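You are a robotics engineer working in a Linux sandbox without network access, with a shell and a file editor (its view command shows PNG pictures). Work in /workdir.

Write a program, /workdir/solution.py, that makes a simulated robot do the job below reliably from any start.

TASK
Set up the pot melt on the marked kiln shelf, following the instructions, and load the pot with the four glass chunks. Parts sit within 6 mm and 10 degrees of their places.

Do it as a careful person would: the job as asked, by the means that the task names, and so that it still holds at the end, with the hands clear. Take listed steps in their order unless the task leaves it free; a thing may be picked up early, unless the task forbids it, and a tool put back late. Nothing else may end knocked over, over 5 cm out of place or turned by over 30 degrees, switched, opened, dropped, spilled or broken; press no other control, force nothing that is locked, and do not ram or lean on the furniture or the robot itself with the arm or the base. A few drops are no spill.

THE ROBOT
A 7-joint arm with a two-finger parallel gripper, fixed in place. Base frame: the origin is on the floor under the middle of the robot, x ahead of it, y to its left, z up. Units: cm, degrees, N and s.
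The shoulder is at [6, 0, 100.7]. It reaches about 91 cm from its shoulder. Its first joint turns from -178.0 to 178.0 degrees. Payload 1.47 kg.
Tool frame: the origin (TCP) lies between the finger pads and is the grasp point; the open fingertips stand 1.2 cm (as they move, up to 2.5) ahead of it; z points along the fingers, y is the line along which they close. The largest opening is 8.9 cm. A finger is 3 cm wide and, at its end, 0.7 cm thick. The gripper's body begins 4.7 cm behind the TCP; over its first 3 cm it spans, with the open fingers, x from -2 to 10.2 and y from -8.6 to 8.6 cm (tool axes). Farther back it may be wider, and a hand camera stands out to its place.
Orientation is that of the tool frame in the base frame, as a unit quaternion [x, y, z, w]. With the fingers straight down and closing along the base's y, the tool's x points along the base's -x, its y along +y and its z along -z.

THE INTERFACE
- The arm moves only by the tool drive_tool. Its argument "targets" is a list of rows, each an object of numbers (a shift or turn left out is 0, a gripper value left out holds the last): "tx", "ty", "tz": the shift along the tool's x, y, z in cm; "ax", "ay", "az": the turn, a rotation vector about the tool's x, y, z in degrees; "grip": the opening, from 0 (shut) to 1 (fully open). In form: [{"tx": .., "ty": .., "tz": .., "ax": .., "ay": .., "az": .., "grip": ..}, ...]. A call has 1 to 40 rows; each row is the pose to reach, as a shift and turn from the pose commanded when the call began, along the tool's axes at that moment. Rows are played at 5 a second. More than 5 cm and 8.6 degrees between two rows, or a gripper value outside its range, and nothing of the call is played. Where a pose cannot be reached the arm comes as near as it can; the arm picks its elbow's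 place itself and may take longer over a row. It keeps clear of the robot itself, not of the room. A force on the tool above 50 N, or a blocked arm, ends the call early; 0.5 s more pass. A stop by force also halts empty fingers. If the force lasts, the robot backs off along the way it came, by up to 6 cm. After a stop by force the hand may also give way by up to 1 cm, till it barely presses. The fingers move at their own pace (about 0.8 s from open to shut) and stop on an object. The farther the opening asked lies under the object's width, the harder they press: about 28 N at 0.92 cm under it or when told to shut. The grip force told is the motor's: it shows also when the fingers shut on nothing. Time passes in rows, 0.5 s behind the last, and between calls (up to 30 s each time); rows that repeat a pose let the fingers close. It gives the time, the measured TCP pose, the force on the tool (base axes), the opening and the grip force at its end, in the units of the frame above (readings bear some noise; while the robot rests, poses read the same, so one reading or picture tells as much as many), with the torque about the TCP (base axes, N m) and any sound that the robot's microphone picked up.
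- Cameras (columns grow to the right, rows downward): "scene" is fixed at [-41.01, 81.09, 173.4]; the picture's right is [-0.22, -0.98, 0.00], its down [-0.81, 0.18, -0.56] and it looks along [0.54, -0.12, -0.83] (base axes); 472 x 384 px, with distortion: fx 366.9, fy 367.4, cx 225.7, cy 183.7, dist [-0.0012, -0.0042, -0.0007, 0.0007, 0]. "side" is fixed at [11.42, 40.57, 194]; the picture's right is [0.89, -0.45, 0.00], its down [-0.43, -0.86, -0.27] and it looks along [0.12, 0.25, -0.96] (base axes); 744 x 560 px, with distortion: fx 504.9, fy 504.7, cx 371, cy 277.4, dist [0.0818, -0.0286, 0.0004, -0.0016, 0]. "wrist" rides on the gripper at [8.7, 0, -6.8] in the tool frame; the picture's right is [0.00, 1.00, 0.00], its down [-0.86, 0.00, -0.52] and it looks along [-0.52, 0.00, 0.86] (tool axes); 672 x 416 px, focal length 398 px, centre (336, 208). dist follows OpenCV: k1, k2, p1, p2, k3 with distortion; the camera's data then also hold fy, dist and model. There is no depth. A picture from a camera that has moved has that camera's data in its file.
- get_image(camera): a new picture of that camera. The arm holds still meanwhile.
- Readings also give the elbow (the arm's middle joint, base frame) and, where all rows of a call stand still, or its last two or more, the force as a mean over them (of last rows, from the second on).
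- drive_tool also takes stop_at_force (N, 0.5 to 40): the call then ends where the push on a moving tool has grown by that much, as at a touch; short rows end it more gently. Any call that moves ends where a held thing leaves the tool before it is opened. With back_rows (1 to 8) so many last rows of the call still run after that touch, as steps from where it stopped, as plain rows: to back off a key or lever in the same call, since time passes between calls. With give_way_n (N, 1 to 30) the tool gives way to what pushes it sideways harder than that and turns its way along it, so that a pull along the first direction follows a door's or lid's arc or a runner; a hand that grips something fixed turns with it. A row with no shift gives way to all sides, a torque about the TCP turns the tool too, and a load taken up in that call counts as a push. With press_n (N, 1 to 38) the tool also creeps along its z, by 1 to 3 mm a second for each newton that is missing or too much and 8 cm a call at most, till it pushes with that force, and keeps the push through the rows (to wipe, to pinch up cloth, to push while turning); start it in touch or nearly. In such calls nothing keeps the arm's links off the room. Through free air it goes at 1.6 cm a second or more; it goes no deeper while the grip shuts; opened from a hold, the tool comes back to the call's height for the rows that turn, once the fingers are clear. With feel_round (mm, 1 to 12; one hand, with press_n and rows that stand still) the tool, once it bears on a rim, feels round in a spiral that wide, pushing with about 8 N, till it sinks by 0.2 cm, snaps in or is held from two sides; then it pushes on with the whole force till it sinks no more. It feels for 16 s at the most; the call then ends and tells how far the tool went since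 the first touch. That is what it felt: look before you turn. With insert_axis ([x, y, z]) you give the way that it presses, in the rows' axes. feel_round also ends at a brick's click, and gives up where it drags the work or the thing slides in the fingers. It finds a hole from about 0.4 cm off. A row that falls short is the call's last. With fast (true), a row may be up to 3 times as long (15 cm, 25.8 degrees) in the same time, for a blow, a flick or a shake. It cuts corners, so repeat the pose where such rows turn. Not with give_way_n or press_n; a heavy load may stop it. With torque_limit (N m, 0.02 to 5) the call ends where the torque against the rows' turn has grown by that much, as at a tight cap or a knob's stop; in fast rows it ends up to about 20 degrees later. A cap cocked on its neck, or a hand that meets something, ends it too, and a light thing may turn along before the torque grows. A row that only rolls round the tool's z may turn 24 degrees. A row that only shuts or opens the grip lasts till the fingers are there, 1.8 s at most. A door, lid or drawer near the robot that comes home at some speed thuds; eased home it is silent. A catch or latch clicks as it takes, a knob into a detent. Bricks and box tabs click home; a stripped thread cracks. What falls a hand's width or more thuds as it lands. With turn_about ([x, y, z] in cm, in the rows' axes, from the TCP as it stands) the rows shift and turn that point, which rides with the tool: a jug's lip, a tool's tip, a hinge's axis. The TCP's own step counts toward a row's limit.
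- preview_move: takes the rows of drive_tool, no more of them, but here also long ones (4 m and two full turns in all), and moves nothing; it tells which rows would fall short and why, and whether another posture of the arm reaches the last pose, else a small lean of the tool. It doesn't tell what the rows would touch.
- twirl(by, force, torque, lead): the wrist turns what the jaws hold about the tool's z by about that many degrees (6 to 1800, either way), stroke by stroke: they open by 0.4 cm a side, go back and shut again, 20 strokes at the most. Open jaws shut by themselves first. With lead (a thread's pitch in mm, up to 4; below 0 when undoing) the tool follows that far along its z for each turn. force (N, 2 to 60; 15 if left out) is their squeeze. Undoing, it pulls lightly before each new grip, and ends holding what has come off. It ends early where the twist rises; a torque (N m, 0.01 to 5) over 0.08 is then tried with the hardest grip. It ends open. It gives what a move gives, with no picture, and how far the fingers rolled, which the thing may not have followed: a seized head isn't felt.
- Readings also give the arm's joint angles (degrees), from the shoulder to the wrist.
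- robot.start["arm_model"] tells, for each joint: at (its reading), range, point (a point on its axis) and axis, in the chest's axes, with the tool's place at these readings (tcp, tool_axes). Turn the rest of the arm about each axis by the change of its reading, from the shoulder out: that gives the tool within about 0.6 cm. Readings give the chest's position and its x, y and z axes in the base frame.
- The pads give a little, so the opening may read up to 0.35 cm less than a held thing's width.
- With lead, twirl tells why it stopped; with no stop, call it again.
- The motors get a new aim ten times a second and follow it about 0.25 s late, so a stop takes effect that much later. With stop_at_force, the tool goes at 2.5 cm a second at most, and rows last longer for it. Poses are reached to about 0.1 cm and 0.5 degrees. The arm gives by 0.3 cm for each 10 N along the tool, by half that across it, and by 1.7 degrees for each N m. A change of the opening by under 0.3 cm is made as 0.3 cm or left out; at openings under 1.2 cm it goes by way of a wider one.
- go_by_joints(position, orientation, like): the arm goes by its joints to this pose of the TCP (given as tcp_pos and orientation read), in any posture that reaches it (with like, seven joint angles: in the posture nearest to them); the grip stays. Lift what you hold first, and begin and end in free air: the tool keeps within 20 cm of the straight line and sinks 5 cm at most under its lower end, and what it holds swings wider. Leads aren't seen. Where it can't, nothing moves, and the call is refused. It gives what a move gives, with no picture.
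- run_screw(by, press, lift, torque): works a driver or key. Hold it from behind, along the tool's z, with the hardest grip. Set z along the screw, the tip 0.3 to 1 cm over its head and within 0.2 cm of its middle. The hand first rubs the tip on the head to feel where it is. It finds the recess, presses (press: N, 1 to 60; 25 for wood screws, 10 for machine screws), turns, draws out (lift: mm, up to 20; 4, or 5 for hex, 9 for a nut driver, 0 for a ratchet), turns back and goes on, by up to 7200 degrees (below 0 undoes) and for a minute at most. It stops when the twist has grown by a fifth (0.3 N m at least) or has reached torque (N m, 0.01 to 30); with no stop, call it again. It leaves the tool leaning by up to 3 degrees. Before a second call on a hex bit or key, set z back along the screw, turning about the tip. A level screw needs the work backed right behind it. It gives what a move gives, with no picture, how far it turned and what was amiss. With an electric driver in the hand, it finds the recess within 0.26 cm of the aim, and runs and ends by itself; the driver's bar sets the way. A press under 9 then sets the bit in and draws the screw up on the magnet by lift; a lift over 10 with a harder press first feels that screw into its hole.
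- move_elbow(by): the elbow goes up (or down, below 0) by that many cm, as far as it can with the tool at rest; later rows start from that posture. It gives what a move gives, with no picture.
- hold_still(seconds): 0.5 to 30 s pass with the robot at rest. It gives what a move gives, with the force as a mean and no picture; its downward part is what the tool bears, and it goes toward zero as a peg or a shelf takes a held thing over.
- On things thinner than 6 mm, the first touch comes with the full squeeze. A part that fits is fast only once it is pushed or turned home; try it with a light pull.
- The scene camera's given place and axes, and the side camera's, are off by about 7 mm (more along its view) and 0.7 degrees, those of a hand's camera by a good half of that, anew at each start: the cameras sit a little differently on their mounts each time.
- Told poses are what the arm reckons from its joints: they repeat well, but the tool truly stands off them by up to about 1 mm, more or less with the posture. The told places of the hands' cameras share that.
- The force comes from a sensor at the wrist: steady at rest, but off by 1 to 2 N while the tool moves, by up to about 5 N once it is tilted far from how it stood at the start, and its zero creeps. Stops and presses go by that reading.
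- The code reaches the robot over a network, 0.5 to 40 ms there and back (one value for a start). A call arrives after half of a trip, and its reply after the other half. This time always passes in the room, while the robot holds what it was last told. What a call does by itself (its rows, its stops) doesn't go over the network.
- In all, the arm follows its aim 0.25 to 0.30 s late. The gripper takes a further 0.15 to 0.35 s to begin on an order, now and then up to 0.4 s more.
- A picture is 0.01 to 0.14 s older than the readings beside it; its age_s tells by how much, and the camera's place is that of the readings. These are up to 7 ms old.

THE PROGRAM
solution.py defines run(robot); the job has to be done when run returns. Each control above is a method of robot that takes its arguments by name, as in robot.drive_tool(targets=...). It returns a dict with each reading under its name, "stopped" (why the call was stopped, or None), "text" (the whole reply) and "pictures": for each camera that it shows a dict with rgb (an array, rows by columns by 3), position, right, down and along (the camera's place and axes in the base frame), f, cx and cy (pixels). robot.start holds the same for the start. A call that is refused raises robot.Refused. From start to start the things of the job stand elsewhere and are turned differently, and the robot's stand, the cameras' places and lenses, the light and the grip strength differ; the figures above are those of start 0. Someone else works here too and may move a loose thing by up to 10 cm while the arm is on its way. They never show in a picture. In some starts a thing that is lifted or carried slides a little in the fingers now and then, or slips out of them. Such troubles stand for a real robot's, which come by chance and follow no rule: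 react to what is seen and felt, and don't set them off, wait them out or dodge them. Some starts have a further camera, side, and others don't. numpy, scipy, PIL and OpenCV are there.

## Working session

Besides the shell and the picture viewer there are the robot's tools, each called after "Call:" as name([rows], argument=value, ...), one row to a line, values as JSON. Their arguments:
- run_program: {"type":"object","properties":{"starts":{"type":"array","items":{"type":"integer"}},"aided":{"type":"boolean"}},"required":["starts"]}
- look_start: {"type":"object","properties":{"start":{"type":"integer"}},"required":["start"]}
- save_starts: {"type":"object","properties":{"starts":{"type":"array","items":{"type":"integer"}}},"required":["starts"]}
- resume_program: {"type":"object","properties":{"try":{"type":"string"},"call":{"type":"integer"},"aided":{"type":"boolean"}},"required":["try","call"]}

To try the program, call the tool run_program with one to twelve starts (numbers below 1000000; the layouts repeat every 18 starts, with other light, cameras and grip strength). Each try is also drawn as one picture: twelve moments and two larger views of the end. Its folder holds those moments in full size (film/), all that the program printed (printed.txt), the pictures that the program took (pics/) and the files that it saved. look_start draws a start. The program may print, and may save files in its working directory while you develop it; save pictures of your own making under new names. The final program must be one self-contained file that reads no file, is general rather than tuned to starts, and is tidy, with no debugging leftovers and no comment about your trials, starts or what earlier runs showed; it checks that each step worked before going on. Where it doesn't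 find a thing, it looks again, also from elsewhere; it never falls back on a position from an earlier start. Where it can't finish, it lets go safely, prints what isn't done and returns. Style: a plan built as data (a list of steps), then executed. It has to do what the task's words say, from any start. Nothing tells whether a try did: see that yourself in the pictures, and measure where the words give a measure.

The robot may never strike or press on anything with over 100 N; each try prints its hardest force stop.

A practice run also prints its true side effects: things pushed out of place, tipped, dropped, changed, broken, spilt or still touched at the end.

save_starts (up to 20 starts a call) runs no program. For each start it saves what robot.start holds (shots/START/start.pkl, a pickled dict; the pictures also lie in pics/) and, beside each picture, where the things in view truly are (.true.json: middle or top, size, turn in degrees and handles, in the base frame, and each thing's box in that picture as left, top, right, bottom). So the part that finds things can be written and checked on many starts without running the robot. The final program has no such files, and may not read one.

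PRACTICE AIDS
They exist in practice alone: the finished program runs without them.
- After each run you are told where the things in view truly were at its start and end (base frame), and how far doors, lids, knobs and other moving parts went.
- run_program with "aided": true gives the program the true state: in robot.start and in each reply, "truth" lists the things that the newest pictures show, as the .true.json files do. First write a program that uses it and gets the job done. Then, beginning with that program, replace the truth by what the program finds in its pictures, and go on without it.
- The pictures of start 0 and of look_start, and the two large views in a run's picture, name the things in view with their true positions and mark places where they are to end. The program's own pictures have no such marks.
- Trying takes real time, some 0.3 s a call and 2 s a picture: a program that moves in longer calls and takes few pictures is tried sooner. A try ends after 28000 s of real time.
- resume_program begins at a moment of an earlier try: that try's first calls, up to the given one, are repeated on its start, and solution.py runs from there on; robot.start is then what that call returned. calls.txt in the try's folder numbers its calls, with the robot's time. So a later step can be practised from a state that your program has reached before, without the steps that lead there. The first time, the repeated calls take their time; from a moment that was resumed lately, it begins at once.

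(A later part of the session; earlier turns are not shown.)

```bash
cd /workdir; cat src/c_arm.py src/d_scene.py
```

```text
# ---------------------------------------------------------------------------------------------
# The arm
# ---------------------------------------------------------------------------------------------

SHOULDER = np.array([6.0, 0.0, 100.7])
FLIP = pose(turn=(180, 0, 0))


class Mishap(Exception):
    """Something went wrong that another attempt may mend."""


class NoWay(Mishap):
    """No grasp was found that does what is asked."""


def pointing_down(direction, lean=0.0):
    """The tool with its camera on this side and its fingers leaning toward that side."""
    return spin(direction) @ FLIP @ pose(turn=(0, lean, 0))


def azimuth(point):
    return bearing(point - SHOULDER)


def swing_of(tool):
    """The rotation vector that takes the tool's axis from straight down to where it points."""
    axis = np.cross(-UP, tool[:3, 2])
    return axis / max(norm(axis), 1e-9) * angle_between(-UP, tool[:3, 2])


def direction_of(tool):
    """The side on which the camera would be if the tool were swung back to straight down."""
    return bearing(tool[..., :3, 0] + tool[..., :3, 2] * tool[..., 2, :1] / (1.0001 - tool[..., 2, 2:3]))


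def roll_of(tool):
    """About the angle of the last joint; 0 where the camera points away from the robot."""
    return wrap(azimuth(tool[..., :3, 3]) - direction_of(tool))


def spare_reach(tool):
    """How far the arm is from being stretched out."""
    axis = tool[..., :3, 2]
    flange = tool[..., :3, 3] - 24.7 * axis - SHOULDER
    along = (flange * axis).sum(-1)
    return 64.85 - np.hypot(along, norm(flange - along[..., None] * axis, axis=-1) - 7.6)


def way(start, goal, shares, start_roll=None):
    """Poses on a straight way, rolling round the side on which the last joint has no stop."""
    if start_roll is None:
        start_roll = roll_of(start)
    turn = wrap(azimuth(goal[:3, 3]) - azimuth(start[:3, 3])) - (roll_of(goal) - start_roll)
    first, last = (np.r_[p[:3, 3], swing_of(p)] for p in (start, goal))
    between = [first + share * (last - first) for share in shares]
    return [pose(b[:3], b[3:]) @ pointing_down(direction_of(start) + share * turn)
            for b, share in zip(between, shares)]


def viewpoint(point, distance, roll=0.0, lean=31.0):
    """A tool pose within reach from which the camera looks at the point."""
    across = heading(azimuth(point) - 90)
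    for outward in range(0, 45, 3):
        tool = pose(turn=outward * across) @ pointing_down(azimuth(point) - roll, lean)
        tool = shifted(tool, point - apply(tool @ CAMERA, distance * UP))
        if spare_reach(tool) > 2.5:
            break
    return tool


class Arm:
    """Moves the tool to poses in the base frame, and takes pictures."""

    def __init__(self, robot):
        self.robot, self.optics = robot, Optics()
        self._read(robot.start)

    def _read(self, reply):
        self.pose = pose(reply["tcp_pos"], Rotation.from_quat(reply["orientation"]).as_rotvec(degrees=True))
        self.opening, self.joints = reply["opening"], reply["joint angles"]
        return reply["stopped"]

    def _rows(self, poses):
        steps = [inv(self.pose) @ p for p in poses]
        return [dict(zip(("tx", "ty", "tz", "ax", "ay", "az"), map(float, np.r_[s[:3, 3], turn_of(s)])))
                for s in steps]

    def _way(self, goal, shares):
        roll = self.joints[6] + wrap(roll_of(self.pose) - self.joints[6])
        return way(self.pose, goal, shares, roll)

    def _extent(self, goal):
        poses = self._way(goal, np.linspace(0, 1, 5))
        return np.sum([gap(a, b) for a, b in zip(poses, poses[1:])], axis=0)

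    def move(self, goal, opening=None, pace=4.0):
        """Goes straight to the goal through free air, starting and ending gently."""
        distance, angle = self._extent(goal)
        count = int(np.ceil(np.pi / 2 * max(distance / pace, angle / 7.5, 1)))
        if count > 38 or angle > 170:
            self.move(self._way(goal, [0.5])[0], opening, pace)
            return self.move(goal, opening, pace)
        shares = (1 - np.cos(np.linspace(0, np.pi, count + 1)[1:])) / 2
        rows = self._rows(self._way(goal, shares) + [goal])
        if opening is not None:
            rows = [dict(row, grip=opening / FULL_OPENING) for row in rows]
        stopped = self._read(self.robot.drive_tool(targets=rows))
        if stopped:
            raise Mishap(f"a move was stopped: {stopped}")

    def reach(self, goal, opening=None, pace=4.0):
        """Moves, and checks that the tool got there."""
        for _ in range(2):
            self.move(goal, opening, pace)
            distance, angle = gap(self.pose, goal)
            if distance < 0.6 and angle < 2:
                return
        raise Mishap("the arm fell short of a pose")

    def settle(self, goal):
        """Takes out what the joints' friction leaves of a move."""
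        for _ in range(4):
            distance, angle = gap(self.pose, goal)
            if distance < 0.05 and angle < 0.2:
                break
            self.move(goal, pace=1.0)

    def feel(self, goal, step, force):
        """Creeps toward the goal; tells whether a touch ended the move."""
        distance, angle = self._extent(goal)
        count = int(np.clip(np.ceil(max(distance / step, angle / 4)), 1, 39))
        rows = self._rows(self._way(goal, np.linspace(0, 1, count + 1)[1:]) + [goal])
        return bool(self._read(self.robot.drive_tool(targets=rows, stop_at_force=force)))

    def lower(self, goal):
        """Goes to a pose near things, and stops if it touches one."""
        if self.feel(goal, 0.5, 6):
            raise Mishap("the way down was not free")

    def rise(self, z, pace=3.0):
        if self.pose[2, 3] < z - 0.1:
            self.move(shifted(self.pose, (z - self.pose[2, 3]) * UP), pace=pace)

    def grip(self, opening):
        self._read(self.robot.drive_tool(targets=[{"grip": opening / FULL_OPENING}] * 4))

    def can_pass(self, poses):
        """Asks the robot whether it can go through these poses, one after the other."""
        stations, start = [], self.pose
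        for goal in poses:
            stations += way(start, goal, (0.25, 0.5, 0.75, 1)) if gap(start, goal)[1] > 30 else [goal]
            start = goal
        return "would fall short" not in self.robot.preview_move(targets=self._rows(stations))

    def raise_elbow(self):
        """Brings an elbow that has swung out to the side back up; the tool must be in free air."""
        if abs(self.joints[2]) > 40:
            like = [azimuth(self.pose[:3, 3]), 0, 0, 120, 0, 40, roll_of(self.pose)]
            self._read(self.robot.go_by_joints(
                position=self.pose[:3, 3].tolist(), like=[float(a) for a in like],
                orientation=Rotation.from_matrix(self.pose[:3, :3]).as_quat().tolist()))

    def look(self):
        picture = self.robot.get_image(camera="wrist")["pictures"]["wrist"]
        return View(picture, self.opening, self.optics)


# ---------------------------------------------------------------------------------------------
# What is known of the bench
# ---------------------------------------------------------------------------------------------

CONVINCING = 0.48


class Scene:
    """The shelf and the parts, kept up to date by looking."""

    def __init__(self, arm):
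        self.arm, self.shelf, self.parts = arm, None, []
        self.known = None  # points at which the bench has been seen to bear a part

    @property
    def level(self):
        return self.shelf[2, 3]

    def bodies(self, *without):
        return [(SHELF, self.shelf)] + [part.body for part in self.parts if part not in without]

    def of_kind(self, kind):
        return [part for part in self.parts if part.kind is kind]

    def misses(self, kind):
        return len(self.of_kind(kind)) < kind.count

    def loose(self):
        return [part for part in self.parts if part.step is None and part.kind is not KILN_SOCKET]

    def in_pot(self, part):
        spots = [apply(inv(pot.pose), part.middle) for pot in self.of_kind(KINDS["pot"]) if part.kind.shape is CHUNK]
        return any(norm(spot[:2]) < 3.8 and POT_FLOOR < spot[2] < POT.size[2] for spot in spots)

    def relocate(self, part, frame):
        """Notes a part's new pose; what is in the pot goes along with it."""
        for chunk in list(filter(self.in_pot, self.parts)) if part.kind.shape is POT else ():
            chunk.pose = frame @ inv(part.pose) @ chunk.pose
        part.pose = frame

    def skyline(self, *without):
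        """The height of the tallest loose thing."""
        return max([self.level + SHELF_TOP] + [part.heights.max() for part in self.parts
                                               if part not in without and part.kind is not KILN_SOCKET])

    def over_shelf(self, points):
        return (np.abs(apply(inv(self.shelf), points)[..., :2]) < 9.5).all(-1)

    def floor_under(self, points, kind):
        """The height at which such a part would come to rest there: on the bench, the shelf or in the pot."""
        floor = self.level + SHELF_TOP * self.over_shelf(points)
        for pot in self.of_kind(KINDS["pot"]) if kind.shape is CHUNK else ():
            floor = np.where(norm((points - pot.middle)[..., :2], axis=-1) < 3.6, pot.pose[2, 3] + POT_FLOOR, floor)
        return floor

    def looks_of(self, kind, point):
        """How such a part looks there; the shelf and the pot tinge a white one."""
        return TINGED.get(kind, kind) if self.over_shelf(point) else kind

    def look_at(self, point, distance=36.0, roll=0.0, lean=31.0, opening=FULL_OPENING):
        goal = viewpoint(point, distance, roll, lean)
        goal[2, 3] = max(goal[2, 3], self.skyline() + 5)
        self.arm.rise(min(goal[2, 3], self.level + 22))
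        self.arm.move(goal, opening)
        if abs(self.arm.opening - opening) > 0.3:
            self.arm.grip(opening)
        return self.arm.look()

    def spot(self, sideways, outward):
        """A point of the bench, so far round the robot and so far out from the shelf's middle."""
        radius = norm((self.shelf[:3, 3] - SHOULDER)[:2])
        direction = heading(azimuth(self.shelf[:3, 3]) + np.degrees(sideways / (radius + 8)))
        return SHOULDER * (1, 1, 0) + (radius + outward) * direction + self.level * UP

    # The shelf

    def find_shelf(self):
        """Looks for the shelf, first where the fixed camera is aimed, then to both sides of that."""
        arm, fixed = self.arm, self.arm.robot.start["pictures"]["scene"]
        heights, eye, ray = np.arange(56, 82, 2.5), np.array(fixed["position"]), np.array(fixed["along"])
        first = azimuth(eye + ray * (heights.mean() - eye[2]) / ray[2])
        arm.rise(SHOULDER[2] + 1)
        for lean, offset in product((44, 30), (0, -22, 22, -44)):
            arm.move(shifted(pointing_down(first + offset, lean), SHOULDER + 44 * heading(first + offset) + 2 * UP))
            arm.raise_elbow()
            shelf = find_shelf(arm.look(), heights)
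            if shelf is not None:
                return self.adopt_shelf(shelf)
        raise Mishap("the marked shelf was not found")

    def adopt_shelf(self, shelf):
        """Takes this pose, turned so that its y points away from the robot."""
        outward = (shelf[:3, 3] - SHOULDER)[:2]
        self.shelf = shelf if outward @ shelf[:2, 1] > 0 else shelf @ spin(180)

    def calibrate(self):
        """Looks at the shelf from several sides, which tells its pose and how the camera sits."""
        views = [self.look_at(self.shelf[:3, 3], 40)]
        again = find_shelf(views[0], self.level + np.array([-2.5, 0, 2.5]))
        if again is not None:
            self.adopt_shelf(again)
        for distance, roll, lean, opening in ((28, 0, 25, 4.5), (28, -105, 5, 2.7), (28, 105, 5, 4.5)):
            views.append(self.look_at(apply(self.shelf, SHELF_TOP * UP), distance, roll, lean, opening))
        self.shelf = calibrate(views, self.shelf, self.arm.optics)
        if min(view.agreement(MARKS, self.shelf, sigma=2.0)[0][0] for view in views) < 0.5:
            raise Mishap("the views of the shelf don't agree")
        learn_bench_colour(views, self.shelf, self.arm.optics)
        return views[:1]

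    def shelf_score(self, views, frame):
        """How well the views bear out the shelf there; 1 if they show too little of it."""
        seen = np.array([(scores[0] * asked, asked) for view, shape in product(views, (SHELF, MARKS))
                         for scores, asked in [view.agreement(shape, frame, self.bodies()[1:], sigma=1.5)]]).sum(0)
        return seen[0] / seen[1] if seen[1] > 40 else 1.0

    def shift_shelf(self, frame):
        """Takes this pose of the shelf; what is placed on it has gone along."""
        for part in self.parts:
            if part.step:
                part.pose = frame @ inv(self.shelf) @ part.pose
        self.shelf = frame

    def shelf_stays(self, views):
        """Whether the views show the shelf about where it is thought to be; corrects its pose."""
        frame = fit(views, SHELF, self.shelf, (0.3, 0.3, 0.002, 0.01, 0.01, 1), self.bodies()[1:])
        distance, angle = gap(frame, self.shelf)
        before, after = (self.shelf_score(views, f) for f in (self.shelf, frame))
        if (distance > 0.2 or angle > 1) and after > max(before, 0.6):
            self.shift_shelf(frame)
        return max(before, after) > 0.55

    def find_shelf_again(self):
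        print("The shelf is not where it was; looking for it.")
        views = [self.look_at(self.shelf[:3, 3], 46), self.look_at(self.shelf[:3, 3], 46, 60, 15)]
        shifts, guesses = box(*[np.arange(-13, 13.1, 0.5)] * 2, (0,)), []
        for frame in (self.shelf @ spin(angle) for angle in range(-45, 45, 3)):
            scores = sum(view.agreement(SHELF, frame, shifts=shifts, sigma=3.0)[0] for view in views)
            guesses.append((scores.max(), shifted(frame, shifts[np.argmax(scores)])))
        frame = fit(views, SHELF, max(guesses, key=lambda guess: guess[0])[1], slack=0.6)
        self.shift_shelf(max((frame @ spin(a) for a in (0, 90, -90)), key=lambda f: self.shelf_score(views, f)))
        self.shift_shelf(fit(views, MARKS, self.shelf, bodies=self.bodies()[1:], slack=0.2))
        if not self.shelf_stays(views):
            raise Mishap("the shelf was not found again")

    # The parts

    def guesses(self, view, kind, rests, centre, radius):
        """Poses in which this view may show such a part."""
        bodies, shape = self.bodies(), kind.shape
        floors = [self.level] if rests is STANDS else [self.level, self.level + SHELF_TOP] + [
            pot.pose[2, 3] + POT_FLOOR for pot in self.of_kind(KINDS["pot"]) if shape is CHUNK]
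        for rest, floor in product(rests[shape], floors):
            looks = kind if floor == self.level else TINGED.get(kind, kind)
            height = apply(shape.resting(pose(turn=rest)), shape.middle)[2]
            middles = likely_middles(view, looks, floor + height, centre, radius)
            if rests is not LEANS_ON or floor > self.level:
                middles = middles[self.floor_under(middles, kind) == floor]
            yield from sweep(view, looks, middles, turns_of(kind, rest), bodies,
                             3 * kind.count + 2 if rests is STANDS else 2)

    def candidates(self, views, kind, rests, centre, radius):
        """Parts of this kind that the views may show, the likeliest first."""
        found, bodies = [], self.bodies()
        for view in views[-1:] if rests is LEANS_ON else views:
            for frame in self.guesses(view, kind, rests, centre, radius):
                frame = fit([view], kind.shape, frame, bodies=bodies)
                frame = locate(views, kind, frame, bodies, LOOSE if rests is LEANS_ON else STANDING)
                if not any(clashes((kind.shape, frame), body) for body in bodies):
                    found.append(Part(kind, frame, *rate(views, self.looks_of(kind, frame[:3, 3]), frame, bodies)))
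        return sorted((part for part in found if part.score > CONVINCING), key=lambda part: -part.score)

    def add_missing(self, views, kind, rests, centre=None, radius=np.inf):
        """Adds what the views show of this kind; what only one of them shows gets a second look."""
        if not self.misses(kind):
            return
        for part in self.candidates(views, kind, rests, centre, radius)[:4 * kind.count + 4]:
            bodies = self.bodies()
            if not self.misses(kind) or any(clashes(part.body, body) for body in bodies):
                continue
            if part.sightings < 2:
                views.append(self.look_at(part.middle, 44, 20, 42))
                part.pose = locate(views, kind, part.pose, bodies)
                part.score, part.sightings = rate(views, self.looks_of(kind, part.middle), part.pose, bodies)
            if part.score > CONVINCING and part.sightings >= 2:
                self.parts.append(part)

    def survey(self, views=(), rests=STANDS):
        """Looks over the bench until all parts are found."""
        views = list(views)
        rounds = ([(24, 2, 31), (18, 14, 44), (0, 14, 44), (-24, 12, 44), (-24, 0, 31)],
                  [(-34, 4, 35), (-14, -8, 24), (14, -8, 24), (36, 4, 35)],
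                  [(38, -8, 24), (30, 14, 44), (0, -12, 20), (-32, -8, 24), (-12, 14, 44)])
        for number, stations in enumerate(rounds):
            views += [self.look_at(self.spot(sideways, outward), 46, 0, lean) for sideways, outward, lean in stations]
            for kind in KINDS.values():
                self.add_missing(views, kind, rests)
            if self.known is None and number == 0:
                self.add_missing(views, KILN_SOCKET, STANDS)
            if not any(map(self.misses, KINDS.values())):
                break
        if self.known is None:
            self.known = np.vstack([apply(frame, shape.corners)[:, :2]
                                    for shape, frame in self.bodies() if shape is not SOCKET])

    def confirm(self, part, views, least=CONVINCING - 0.1):
        """Whether the views show the part about where it is thought to be, or None; corrects its pose."""
        others = self.bodies(part)
        frame = locate(views, part.kind, part.pose, others)
        score, sightings = rate(views, self.looks_of(part.kind, part.middle), frame, others)
        if sightings and score > least:
            part.pose, part.score = frame, score
            return True
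        return False if sightings else None

    def study(self, part, views):
        """Finds from close views just how a part lies that has fallen or has been turned over."""
        kind, shape, others = part.kind, part.kind.shape, self.bodies(part)
        if shape is POST:
            part.pose = sort_out_post(views, part.pose, others)
        else:
            part.pose = locate(views, kind, part.pose, others, UPRIGHT if shape is CHUNK else LOOSE)
        axes = np.vstack([part.pose[:3, :3].T, -part.pose[:3, :3].T])
        upmost, floor = axes[np.argmax(axes[:, 2])], self.floor_under(part.middle, kind)
        if angle_between(upmost, UP) < (2 if shape is BAR else 5) and abs(part.heights.min() - floor) < 0.5:
            level = pose(turn=np.degrees(np.cross(upmost, UP))) @ part.pose
            part.pose = locate(views, kind, shape.resting(level, part.middle * (1, 1, 0) + floor * UP), others)
        part.score = rate(views, self.looks_of(kind, part.middle), part.pose, others)[0]

    def close_views(self, point):
        return [self.look_at(point, 30, roll, 14) for roll in (-75, 0, 75)]

    def find_again(self, part, views=()):
        """Searches for a part that is no longer where it was: around that place, then everywhere."""
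        kind, views, count = part.kind, list(views), len(self.parts)
        centre = part.middle * (1, 1, 0) + self.level * UP
        self.parts.remove(part)
        for roll, lean, rests, radius in ((0, 28, LIES, 14), (-60, 14, LIES, 26), (60, 14, LEANS_ON, 16)):
            if len(self.parts) < count:
                views.append(self.look_at(centre, 42, roll, lean))
                self.add_missing(views, kind, rests, centre, radius)
        if len(self.parts) < count:
            self.survey(rests=LIES)
        for found in self.parts[count - 1:]:
            self.study(found, self.close_views(found.middle))

    def refresh(self, point):
        """Looks at this place from above, and finds again the parts that have been moved away from it."""
        view = self.look_at(point * (1, 1, 0) + self.level * UP, 40)
        for part in self.loose():
            if view.framed(view.project(apply(part.pose, part.kind.shape.corners))).all():
                if self.confirm(part, [view]) is False:
                    print(f"A {part.kind.name} is not seen where it was; looking for it.")
                    self.find_again(part, [view])
```

```bash
cd /workdir; cat src/e_grasp.py src/f_handle.py
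```

```text
# ---------------------------------------------------------------------------------------------
# Choosing how to take a part
# ---------------------------------------------------------------------------------------------

LEANS = (0, 8, 16, 24, 32, -8)
STEEP_LEANS = (-16, -23, -30, 44, 54)
HAND_TIPS = np.vstack([apply(CAMERA, box((-1.4, 1.4), (-1.4, 1.4), (0,))), box((0,), (-7, 7), (-5,)),
                       box((-6,), (0,), (-8,)), box((-7, 7), (0,), (-25,)), box((0,), (-7, 7), (-25,))])


@dataclass
class Grasp:
    part: Part
    held: np.ndarray  # the part's pose in the tool frame
    opening: float    # of the jaws on their way down to it
    cost: float
    target: np.ndarray = None  # the pose that the part is to get
    origin: np.ndarray = None  # the pose from which it was taken

    @property
    def tool(self):
        return self.part.pose @ inv(self.held)


@dataclass
class Targets:
    """Poses in which a part may be let go, with what speaks against each."""
    poses: np.ndarray
    costs: np.ndarray
    seated: bool = True     # whether the part is set down by touch
    steepest: float = 40.0  # the most that the tool may lean there

    @classmethod
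    def of(cls, pairs, **more):
        return cls(*map(np.array, zip(*pairs)), **more)

    def like(self, frame):
        """Those that lie about as this pose does."""
        steps = inv(frame) @ self.poses
        turns = Rotation.from_matrix(steps[:, :3, :3]).magnitude()
        near = (norm(steps[:, :3, 3], axis=1) < 5) & (np.degrees(turns) < (7 if self.seated else 22))
        return replace(self, poses=self.poses[near], costs=self.costs[near])


def pinch(part, point, across, lean, depth, higher=0.0):
    """The part's pose in a tool that shuts on this point, with its tips so far past it or just off the floor."""
    width, down = part.kind.width, across * across[2] - UP
    tool = pose(point)
    tool[:3, :3] = np.c_[np.cross(across, down), across, down] / (norm(down), 1, norm(down))
    tool = tool @ pose(turn=(0, lean, 0)) @ pose((0, 0, depth - higher - fingertip(width)))
    spare = apply(tool, fingers(width).corners)[:, 2].min() - (part.heights.min() + 0.25 + higher)
    return inv(tool @ pose((0, 0, min(0.0, spare) / -tool[2, 2]))) @ part.pose


def wall_grasps(part):
    """The ways to take the ring or the pot by its wall."""
    radius, height, depth, flare = (5.1, 1.1, 0.75, 0) if part.kind.shape is RING else (4.48, 4.1, 1.42, 0.167)
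    for around, side, lean in product(range(0, 360, 15), SIDES, LEANS):
        point = apply(part.pose, radius * heading(around) + height * UP)
        across = side * part.pose[:3, :3] @ (heading(around) - flare * UP) / np.hypot(1, flare)
        yield Grasp(part, pinch(part, point, across, lean, depth), 3.0, 0.06 * abs(lean) + (lean < 0))


def block_grasps(part):
    """The ways to take a post, a bar or a chunk between two of its faces."""
    shape, axes = part.kind.shape, part.pose[:3, :3].T
    standing = shape is POST and abs(axes[2, 2]) > 0.8
    point = part.middle + (np.sign(axes[2, 2]) * axes[2] if standing else 0)
    faces, depth, offsets = {POST: (axes[:2], 1.0, (0,) if standing else (0, 1, -1)),
                             BAR: (axes[1:], 0.6, (0, 1.5, -1.5, 3, -3)),
                             CHUNK: (axes[:2], 1.0, (0, 0.5, -0.5, 0.9, -0.9))}[shape]
    leans = LEANS + (STEEP_LEANS if tilt_of(part.pose) > 25 else ())
    for across, side, offset, lean in product([a for a in faces if abs(a[2]) < 0.72], SIDES, offsets, leans):
        along = axes[0] if shape is BAR else np.cross(UP, across) if standing or shape is CHUNK else axes[2]
        cost = (0.03 * abs(lean) + 0.5 * (lean < 0)) * (1 if shape is POST else 2) + 0.4 * abs(offset)
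        for play, higher, worry in ((2.0, 0, 0.0), (1.1, 0, 1.0), (0.8, 0.2, 2.5), (0.8, 0.38, 4.0)):
            held = pinch(part, point + offset * along, side * across, lean, depth, higher)
            yield Grasp(part, held, part.kind.width + play, cost + worry)


def alike(kind, frame):
    """The poses in which the part looks as it does in this one."""
    return [frame @ spin(a) for a in np.arange(0, 360, kind.period or 15)]


def release_opening(kind):
    return kind.width + {CHUNK: 0.45, POST: 0.9, BAR: 1.2}.get(kind.shape, 1.8)


class Room:
    """Tells how good a pose of the hand is, with the things of the scene about."""

    def __init__(self, scene, *without):
        self.level, self.bodies = scene.level, scene.bodies(*without)
        self.bodies = [(CHUNK_BULK if shape is CHUNK else shape, frame) for shape, frame in self.bodies]
        clouds = [apply(frame, shape.cloud) for shape, frame in self.bodies]
        self.bounds = np.array([(cloud.min(0), cloud.max(0)) for cloud in clouds])
        points = np.vstack([cloud - drop * UP for cloud in clouds for drop in (0, 1.2, 3)])
        points = points[points[:, 2] > self.level + 0.3]
        self.points = points[np.unique(np.round(points / 0.3), axis=0, return_index=True)[1]]
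        self.border = ConvexHull(np.vstack([scene.known, SHOULDER[:2]])).equations
        self._clearances = {}

    def _distance(self, points, above):
        """The least distance from the points to the things that reach above that height."""
        least = 9.0
        for (shape, frame), (low, high) in zip(self.bodies, self.bounds):
            near = points[((points > low - 1) & (points < high + 1)).all(1)]
            if high[2] > above and len(near):
                least = min(least, shape.distance(apply(inv(frame), near)).min())
        return least

    def clearance(self, tool, opening):
        """The least gap between the hand and the things, here and straight above."""
        skin = apply(tool, fingers(opening).cloud)
        above = skin[:, 2].min() - 0.22
        seen = apply(inv(tool), self.points[self.points[:, 2] > above])
        seen = seen[(np.abs(seen - (2, 0, -13)) < (12, 12, 19)).all(1)]
        return min(hand(opening).distance(seen).min(initial=9.0), self._distance(skin, above))

    def fits(self, frame):
        """Whether a chunk can fall from this pose past the things around it."""
        return self._distance(apply(frame, CHUNK_BULK.cloud), frame[2, 3]) > 0.1

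    def strain(self, tools):
        """What speaks against these poses, for the arm and for what may stand outside the known part."""
        spare = np.minimum(spare_reach(tools), spare_reach(shifted(tools, 9 * UP)))
        roll = np.abs(roll_of(tools))
        tips = np.swapaxes(tools[..., :3, :3] @ HAND_TIPS.T + tools[..., :3, 3:], -1, -2)
        overhang = (tips[..., :2] @ self.border[:, :2].T + self.border[:, 2]).max((-1, -2))
        cost = (0.5 * np.maximum(0, 3.5 - spare) ** 2 + (np.maximum(0, roll - 95) / 25) ** 2 + roll / 300
                + 0.1 * np.maximum(0, overhang - 2) + 0.6 * np.maximum(0, overhang - 12))
        return np.where((spare < 0.3) | (roll > 160) | (tips[..., 2].min(-1) < self.level + 1.5), np.inf, cost)

    def cost(self, tool, opening, least=0.15):
        key = (opening, *np.round(tool[:3].ravel(), 2))
        if key not in self._clearances:
            self._clearances[key] = self.clearance(tool, opening)
        clearance = self._clearances[key]
        return np.inf if clearance < least else 5 * max(0, 1.0 - clearance) ** 2 + 0.15 * max(0, 3 - clearance)

    def best_target(self, kind, held, targets, limit=np.inf):
        """The cheapest of the targets for the held part, if it costs less than the limit, and its cost."""
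        tools, best = targets.poses @ inv(held), None
        leans = np.degrees(np.arccos(np.clip(-tools[:, 2, 2], -1, 1)))
        bounds = np.where(leans > targets.steepest, np.inf, self.strain(tools) + targets.costs
                          + 0.1 * np.maximum(0, leans - 33))
        for i in np.argsort(bounds):
            if bounds[i] >= limit:
                break
            cost = bounds[i] + self.cost(tools[i], release_opening(kind), 0.15 if targets.seated else 0.35)
            if cost < limit and (targets.seated or self.fits(targets.poses[i])):
                best, limit = targets.poses[i], cost
        return best, limit


def plan_grasps(scene, part, targets, count=6):
    """The best ways to take the part and bring it to one of the targets, the very best first."""
    room, good = Room(scene, part), []
    grasps = list(block_grasps(part) if part.kind.period else wall_grasps(part))
    bounds = room.strain(np.array([grasp.tool for grasp in grasps])) + [grasp.cost for grasp in grasps]
    for i in np.argsort(bounds):
        grasp, limit = grasps[i], good[count - 1].cost if len(good) >= count else np.inf
        if bounds[i] + targets.costs.min() >= limit:
            break
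        grasp.cost = bounds[i] + room.cost(grasp.tool, grasp.opening)
        if grasp.cost < limit:
            grasp.target, cost = room.best_target(part.kind, grasp.held, targets, limit - grasp.cost)
            grasp.cost += cost
            if grasp.target is not None:
                good = sorted(good + [grasp], key=lambda g: g.cost)
    return good[:count]


# ---------------------------------------------------------------------------------------------
# Taking parts and putting them down
# ---------------------------------------------------------------------------------------------

class Handler:
    def __init__(self, scene):
        self.scene, self.arm = scene, scene.arm
        self.grasp = None  # set while the jaws are shut on a part

    def travel(self, goal, opening=None):
        """Goes up, across over everything, and down to the goal."""
        arm, scene = self.arm, self.scene
        load = [self.grasp.part] if self.grasp else []
        points = np.vstack([hand(max(arm.opening, opening or 0)).corners]
                           + [apply(self.grasp.held, part.kind.shape.cloud) for part in load])
        sockets, skyline = scene.of_kind(KILN_SOCKET), scene.skyline(*load)
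        for z in np.arange(scene.level + 5, scene.level + 30):
            ends = [shifted(p, max(0, z - p[2, 3]) * UP) for p in (arm.pose, goal)]
            swept = np.vstack([apply(p, points) for p in way(*ends, np.linspace(0, 1, 20))])
            if swept[:, 2].min() > skyline + 1.5 and all(
                    SOCKET.distance(apply(inv(s.pose), swept)).min() > 2 for s in sockets):
                break
        arm.rise(ends[0][2, 3])
        arm.reach(ends[1], opening)
        if ends[1][2, 3] > goal[2, 3] + 0.1:
            arm.lower(goal)

    def choose(self, parts, targets):
        """Looks at the parts, and gives the best way to take one of them that the arm can follow."""
        def options(count):
            found = [grasp for part in parts for grasp in plan_grasps(self.scene, part, targets, count)]
            if not found:
                raise NoWay(f"there is no way to take a {parts[0].kind.name} and put it down")
            return sorted(found, key=lambda grasp: grasp.cost)

        self.scene.refresh((options(1)[0].part if len(parts) > 1 else parts[0]).middle)
        if any(part not in self.scene.parts for part in parts):
            raise Mishap(f"a {parts[0].kind.name} had been moved")
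        self.arm.raise_elbow()
        for grasp in options(5):
            stations = [shifted(p, up * UP) for p in (grasp.tool, grasp.target @ inv(grasp.held)) for up in (9, 0, 9)]
            if self.arm.can_pass(stations):
                return grasp
        raise NoWay(f"the {parts[0].kind.name} is out of reach")

    def aim_at(self, grasp):
        """Measures the part again from here; it must be about where the grasp was planned for."""
        part, before, view = grasp.part, grasp.part.pose, self.arm.look()
        if self.scene.confirm(part, [view]) is False:
            self.scene.find_again(part, [view])
            raise Mishap(f"the {part.kind.name} was not where it had been")
        distance, angle = gap(before, part.pose)
        if distance > 0.8 or angle > 10:
            raise Mishap(f"the {part.kind.name} had shifted")

    def take(self, grasp):
        arm, part = self.arm, grasp.part
        above = part.heights.max() + 4.0 - apply(grasp.tool, fingers(grasp.opening).corners)[:, 2].min()
        self.travel(shifted(grasp.tool, above * UP), grasp.opening)
        self.aim_at(grasp)
        arm.lower(shifted(grasp.tool, (above - 1.5) * UP))
        arm.lower(grasp.tool)
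        self.aim_at(grasp)
        if gap(arm.pose, grasp.tool)[0] > 0.12 or gap(arm.pose, grasp.tool)[1] > 1.0:
            arm.feel(grasp.tool, 0.2, 6)
        arm.grip(0)
        if abs(arm.opening - part.kind.width) > min(0.5, 0.6 * part.kind.width):
            arm.grip(grasp.opening)
            raise Mishap(f"the jaws did not shut on the {part.kind.name}")
        grasp.held[2, 3] -= apply(inv(grasp.tool), arm.pose[:3, 3])[2]
        grasp.origin, part.step, self.grasp = part.pose, None, grasp
        arm.move(shifted(arm.pose, 3 * UP), pace=1.0)
        self.measure_held()

    def holding(self):
        return self.arm.opening > 0.5 * self.grasp.part.kind.width

    def measure_held(self):
        """Finds how the part now sits in the fingers, and gives the picture."""
        grasp, part = self.grasp, self.grasp.part
        if not self.holding():
            raise Mishap(f"the {part.kind.name} slipped out")
        view = self.arm.look()
        looks = TINGED.get(part.kind, part.kind)
        self.scene.relocate(part, view.tool @ grasp.held)
        frame, part.score = in_fingers(view, looks, part.pose, self.scene.bodies(part))
        if part.score < (0.1 if part.kind.shape is CHUNK else 0.25):
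            raise Mishap(f"it can't be seen how the {part.kind.name} sits in the fingers")
        grasp.held = inv(view.tool) @ frame
        return view

    def put(self, targets_now):
        """Brings the held part to its target. targets_now(view) gives the targets as that view has them."""
        arm, grasp, part = self.arm, self.grasp, self.grasp.part

        def goal(above=0.0):
            return shifted(grasp.target @ inv(grasp.held), above * UP)

        self.travel(goal(4.0))
        targets = targets_now(self.measure_held()).like(grasp.target)
        grasp.target = Room(self.scene, part).best_target(part.kind, grasp.held, targets)[0]
        if grasp.target is None:
            raise Mishap(f"there is no room to put the {part.kind.name} down")
        if targets.seated:
            clear = 1.3 if part.kind.shape in (BAR, POT) else 0.8
            arm.lower(goal(clear))
            self.measure_held()
            arm.settle(goal(clear))
            arm.feel(shifted(arm.pose, -(clear + 0.7) * UP), 0.15, 3)
        else:
            arm.lower(goal(3.5))
            arm.feel(goal(), 0.3, 4)
        if not self.holding():
            raise Mishap(f"the {part.kind.name} slipped out")
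        if targets.seated and arm.pose[2, 3] > goal(0.5)[2, 3]:
            raise Mishap(f"the {part.kind.name} met something above its place")
        self.release()

    def release(self):
        grasp, self.grasp = self.grasp, None
        self.scene.relocate(grasp.part, self.arm.pose @ grasp.held)
        self.arm.grip(release_opening(grasp.part.kind))
        self.arm.move(shifted(self.arm.pose, 7 * UP), pace=1.5)

    def set_back(self):
        """Puts the held part down where it was taken from."""
        arm, grasp = self.arm, self.grasp
        goal = grasp.origin @ inv(grasp.held)
        if norm((goal - arm.pose)[:2, 3]) > 1:
            self.travel(shifted(goal, 3 * UP))
        arm.feel(shifted(goal, -2 * UP), 0.2, 3)
        self.release()
        self.scene.relocate(grasp.part, grasp.origin)

    def parking(self, part):
        """Free places of the bench to stand the part on, or to lay a post on that can't be stood up at once."""
        scene, shape = self.scene, part.kind.shape
        around = np.arange(-45, 46, 1.5)
        spots = scene.shelf[:3, 3] + box(around, around, (0,))
        border = ConvexHull(scene.known).equations
        inside = -(spots[:, :2] @ border[:, :2].T + border[:, 2]).max(1)
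        free = KDTree(Room(scene, part).points[:, :2]).query(spots[:, :2])[0] - shape.radius
        costs = (0.4 * np.maximum(0, 7 - free) + 0.4 * np.maximum(0, 5 - inside)
                 + 0.1 * np.abs(norm((spots - SHOULDER)[:, :2], axis=1) - 54))
        costs[(free < 1) | (inside < 2.5) | scene.over_shelf(spots)] = np.inf
        turns = [(pose(), 0.0)]
        if shape is POST:
            tips = [(pose(), 0.0)] + [(pose(turn=12 * s * axis), 1.5) for s in SIDES for axis in np.eye(3)[:2]]
            sides = [(pose(turn=90 * s * axis), 9.0) for s in SIDES for axis in np.eye(3)[:2]]
            turns = [(tip @ rest, a + b) for (tip, a), (rest, b) in product(tips, turns + sides)]
        pairs = []
        for _ in range(3):
            spot, cost = spots[np.argmin(costs)], costs.min()
            costs[norm(spots - spot, axis=1) < 7] = np.inf
            for (turn, extra), angle in product(turns, range(0, 360, 15)):
                frame = shape.resting(spin(angle) @ turn, spot)
                pairs.append((frame, cost + extra + 2 * abs(frame[:3, 2] @ heading(azimuth(spot)))))
        return Targets.of(pairs, steepest=58.0)

    def park(self, part):
        """Sets the part down on a free place of the bench, upright if that can be done."""
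        targets = self.parking(part)
        self.take(self.choose([part], targets))
        self.put(lambda view: targets)
        self.scene.find_again(part)
```

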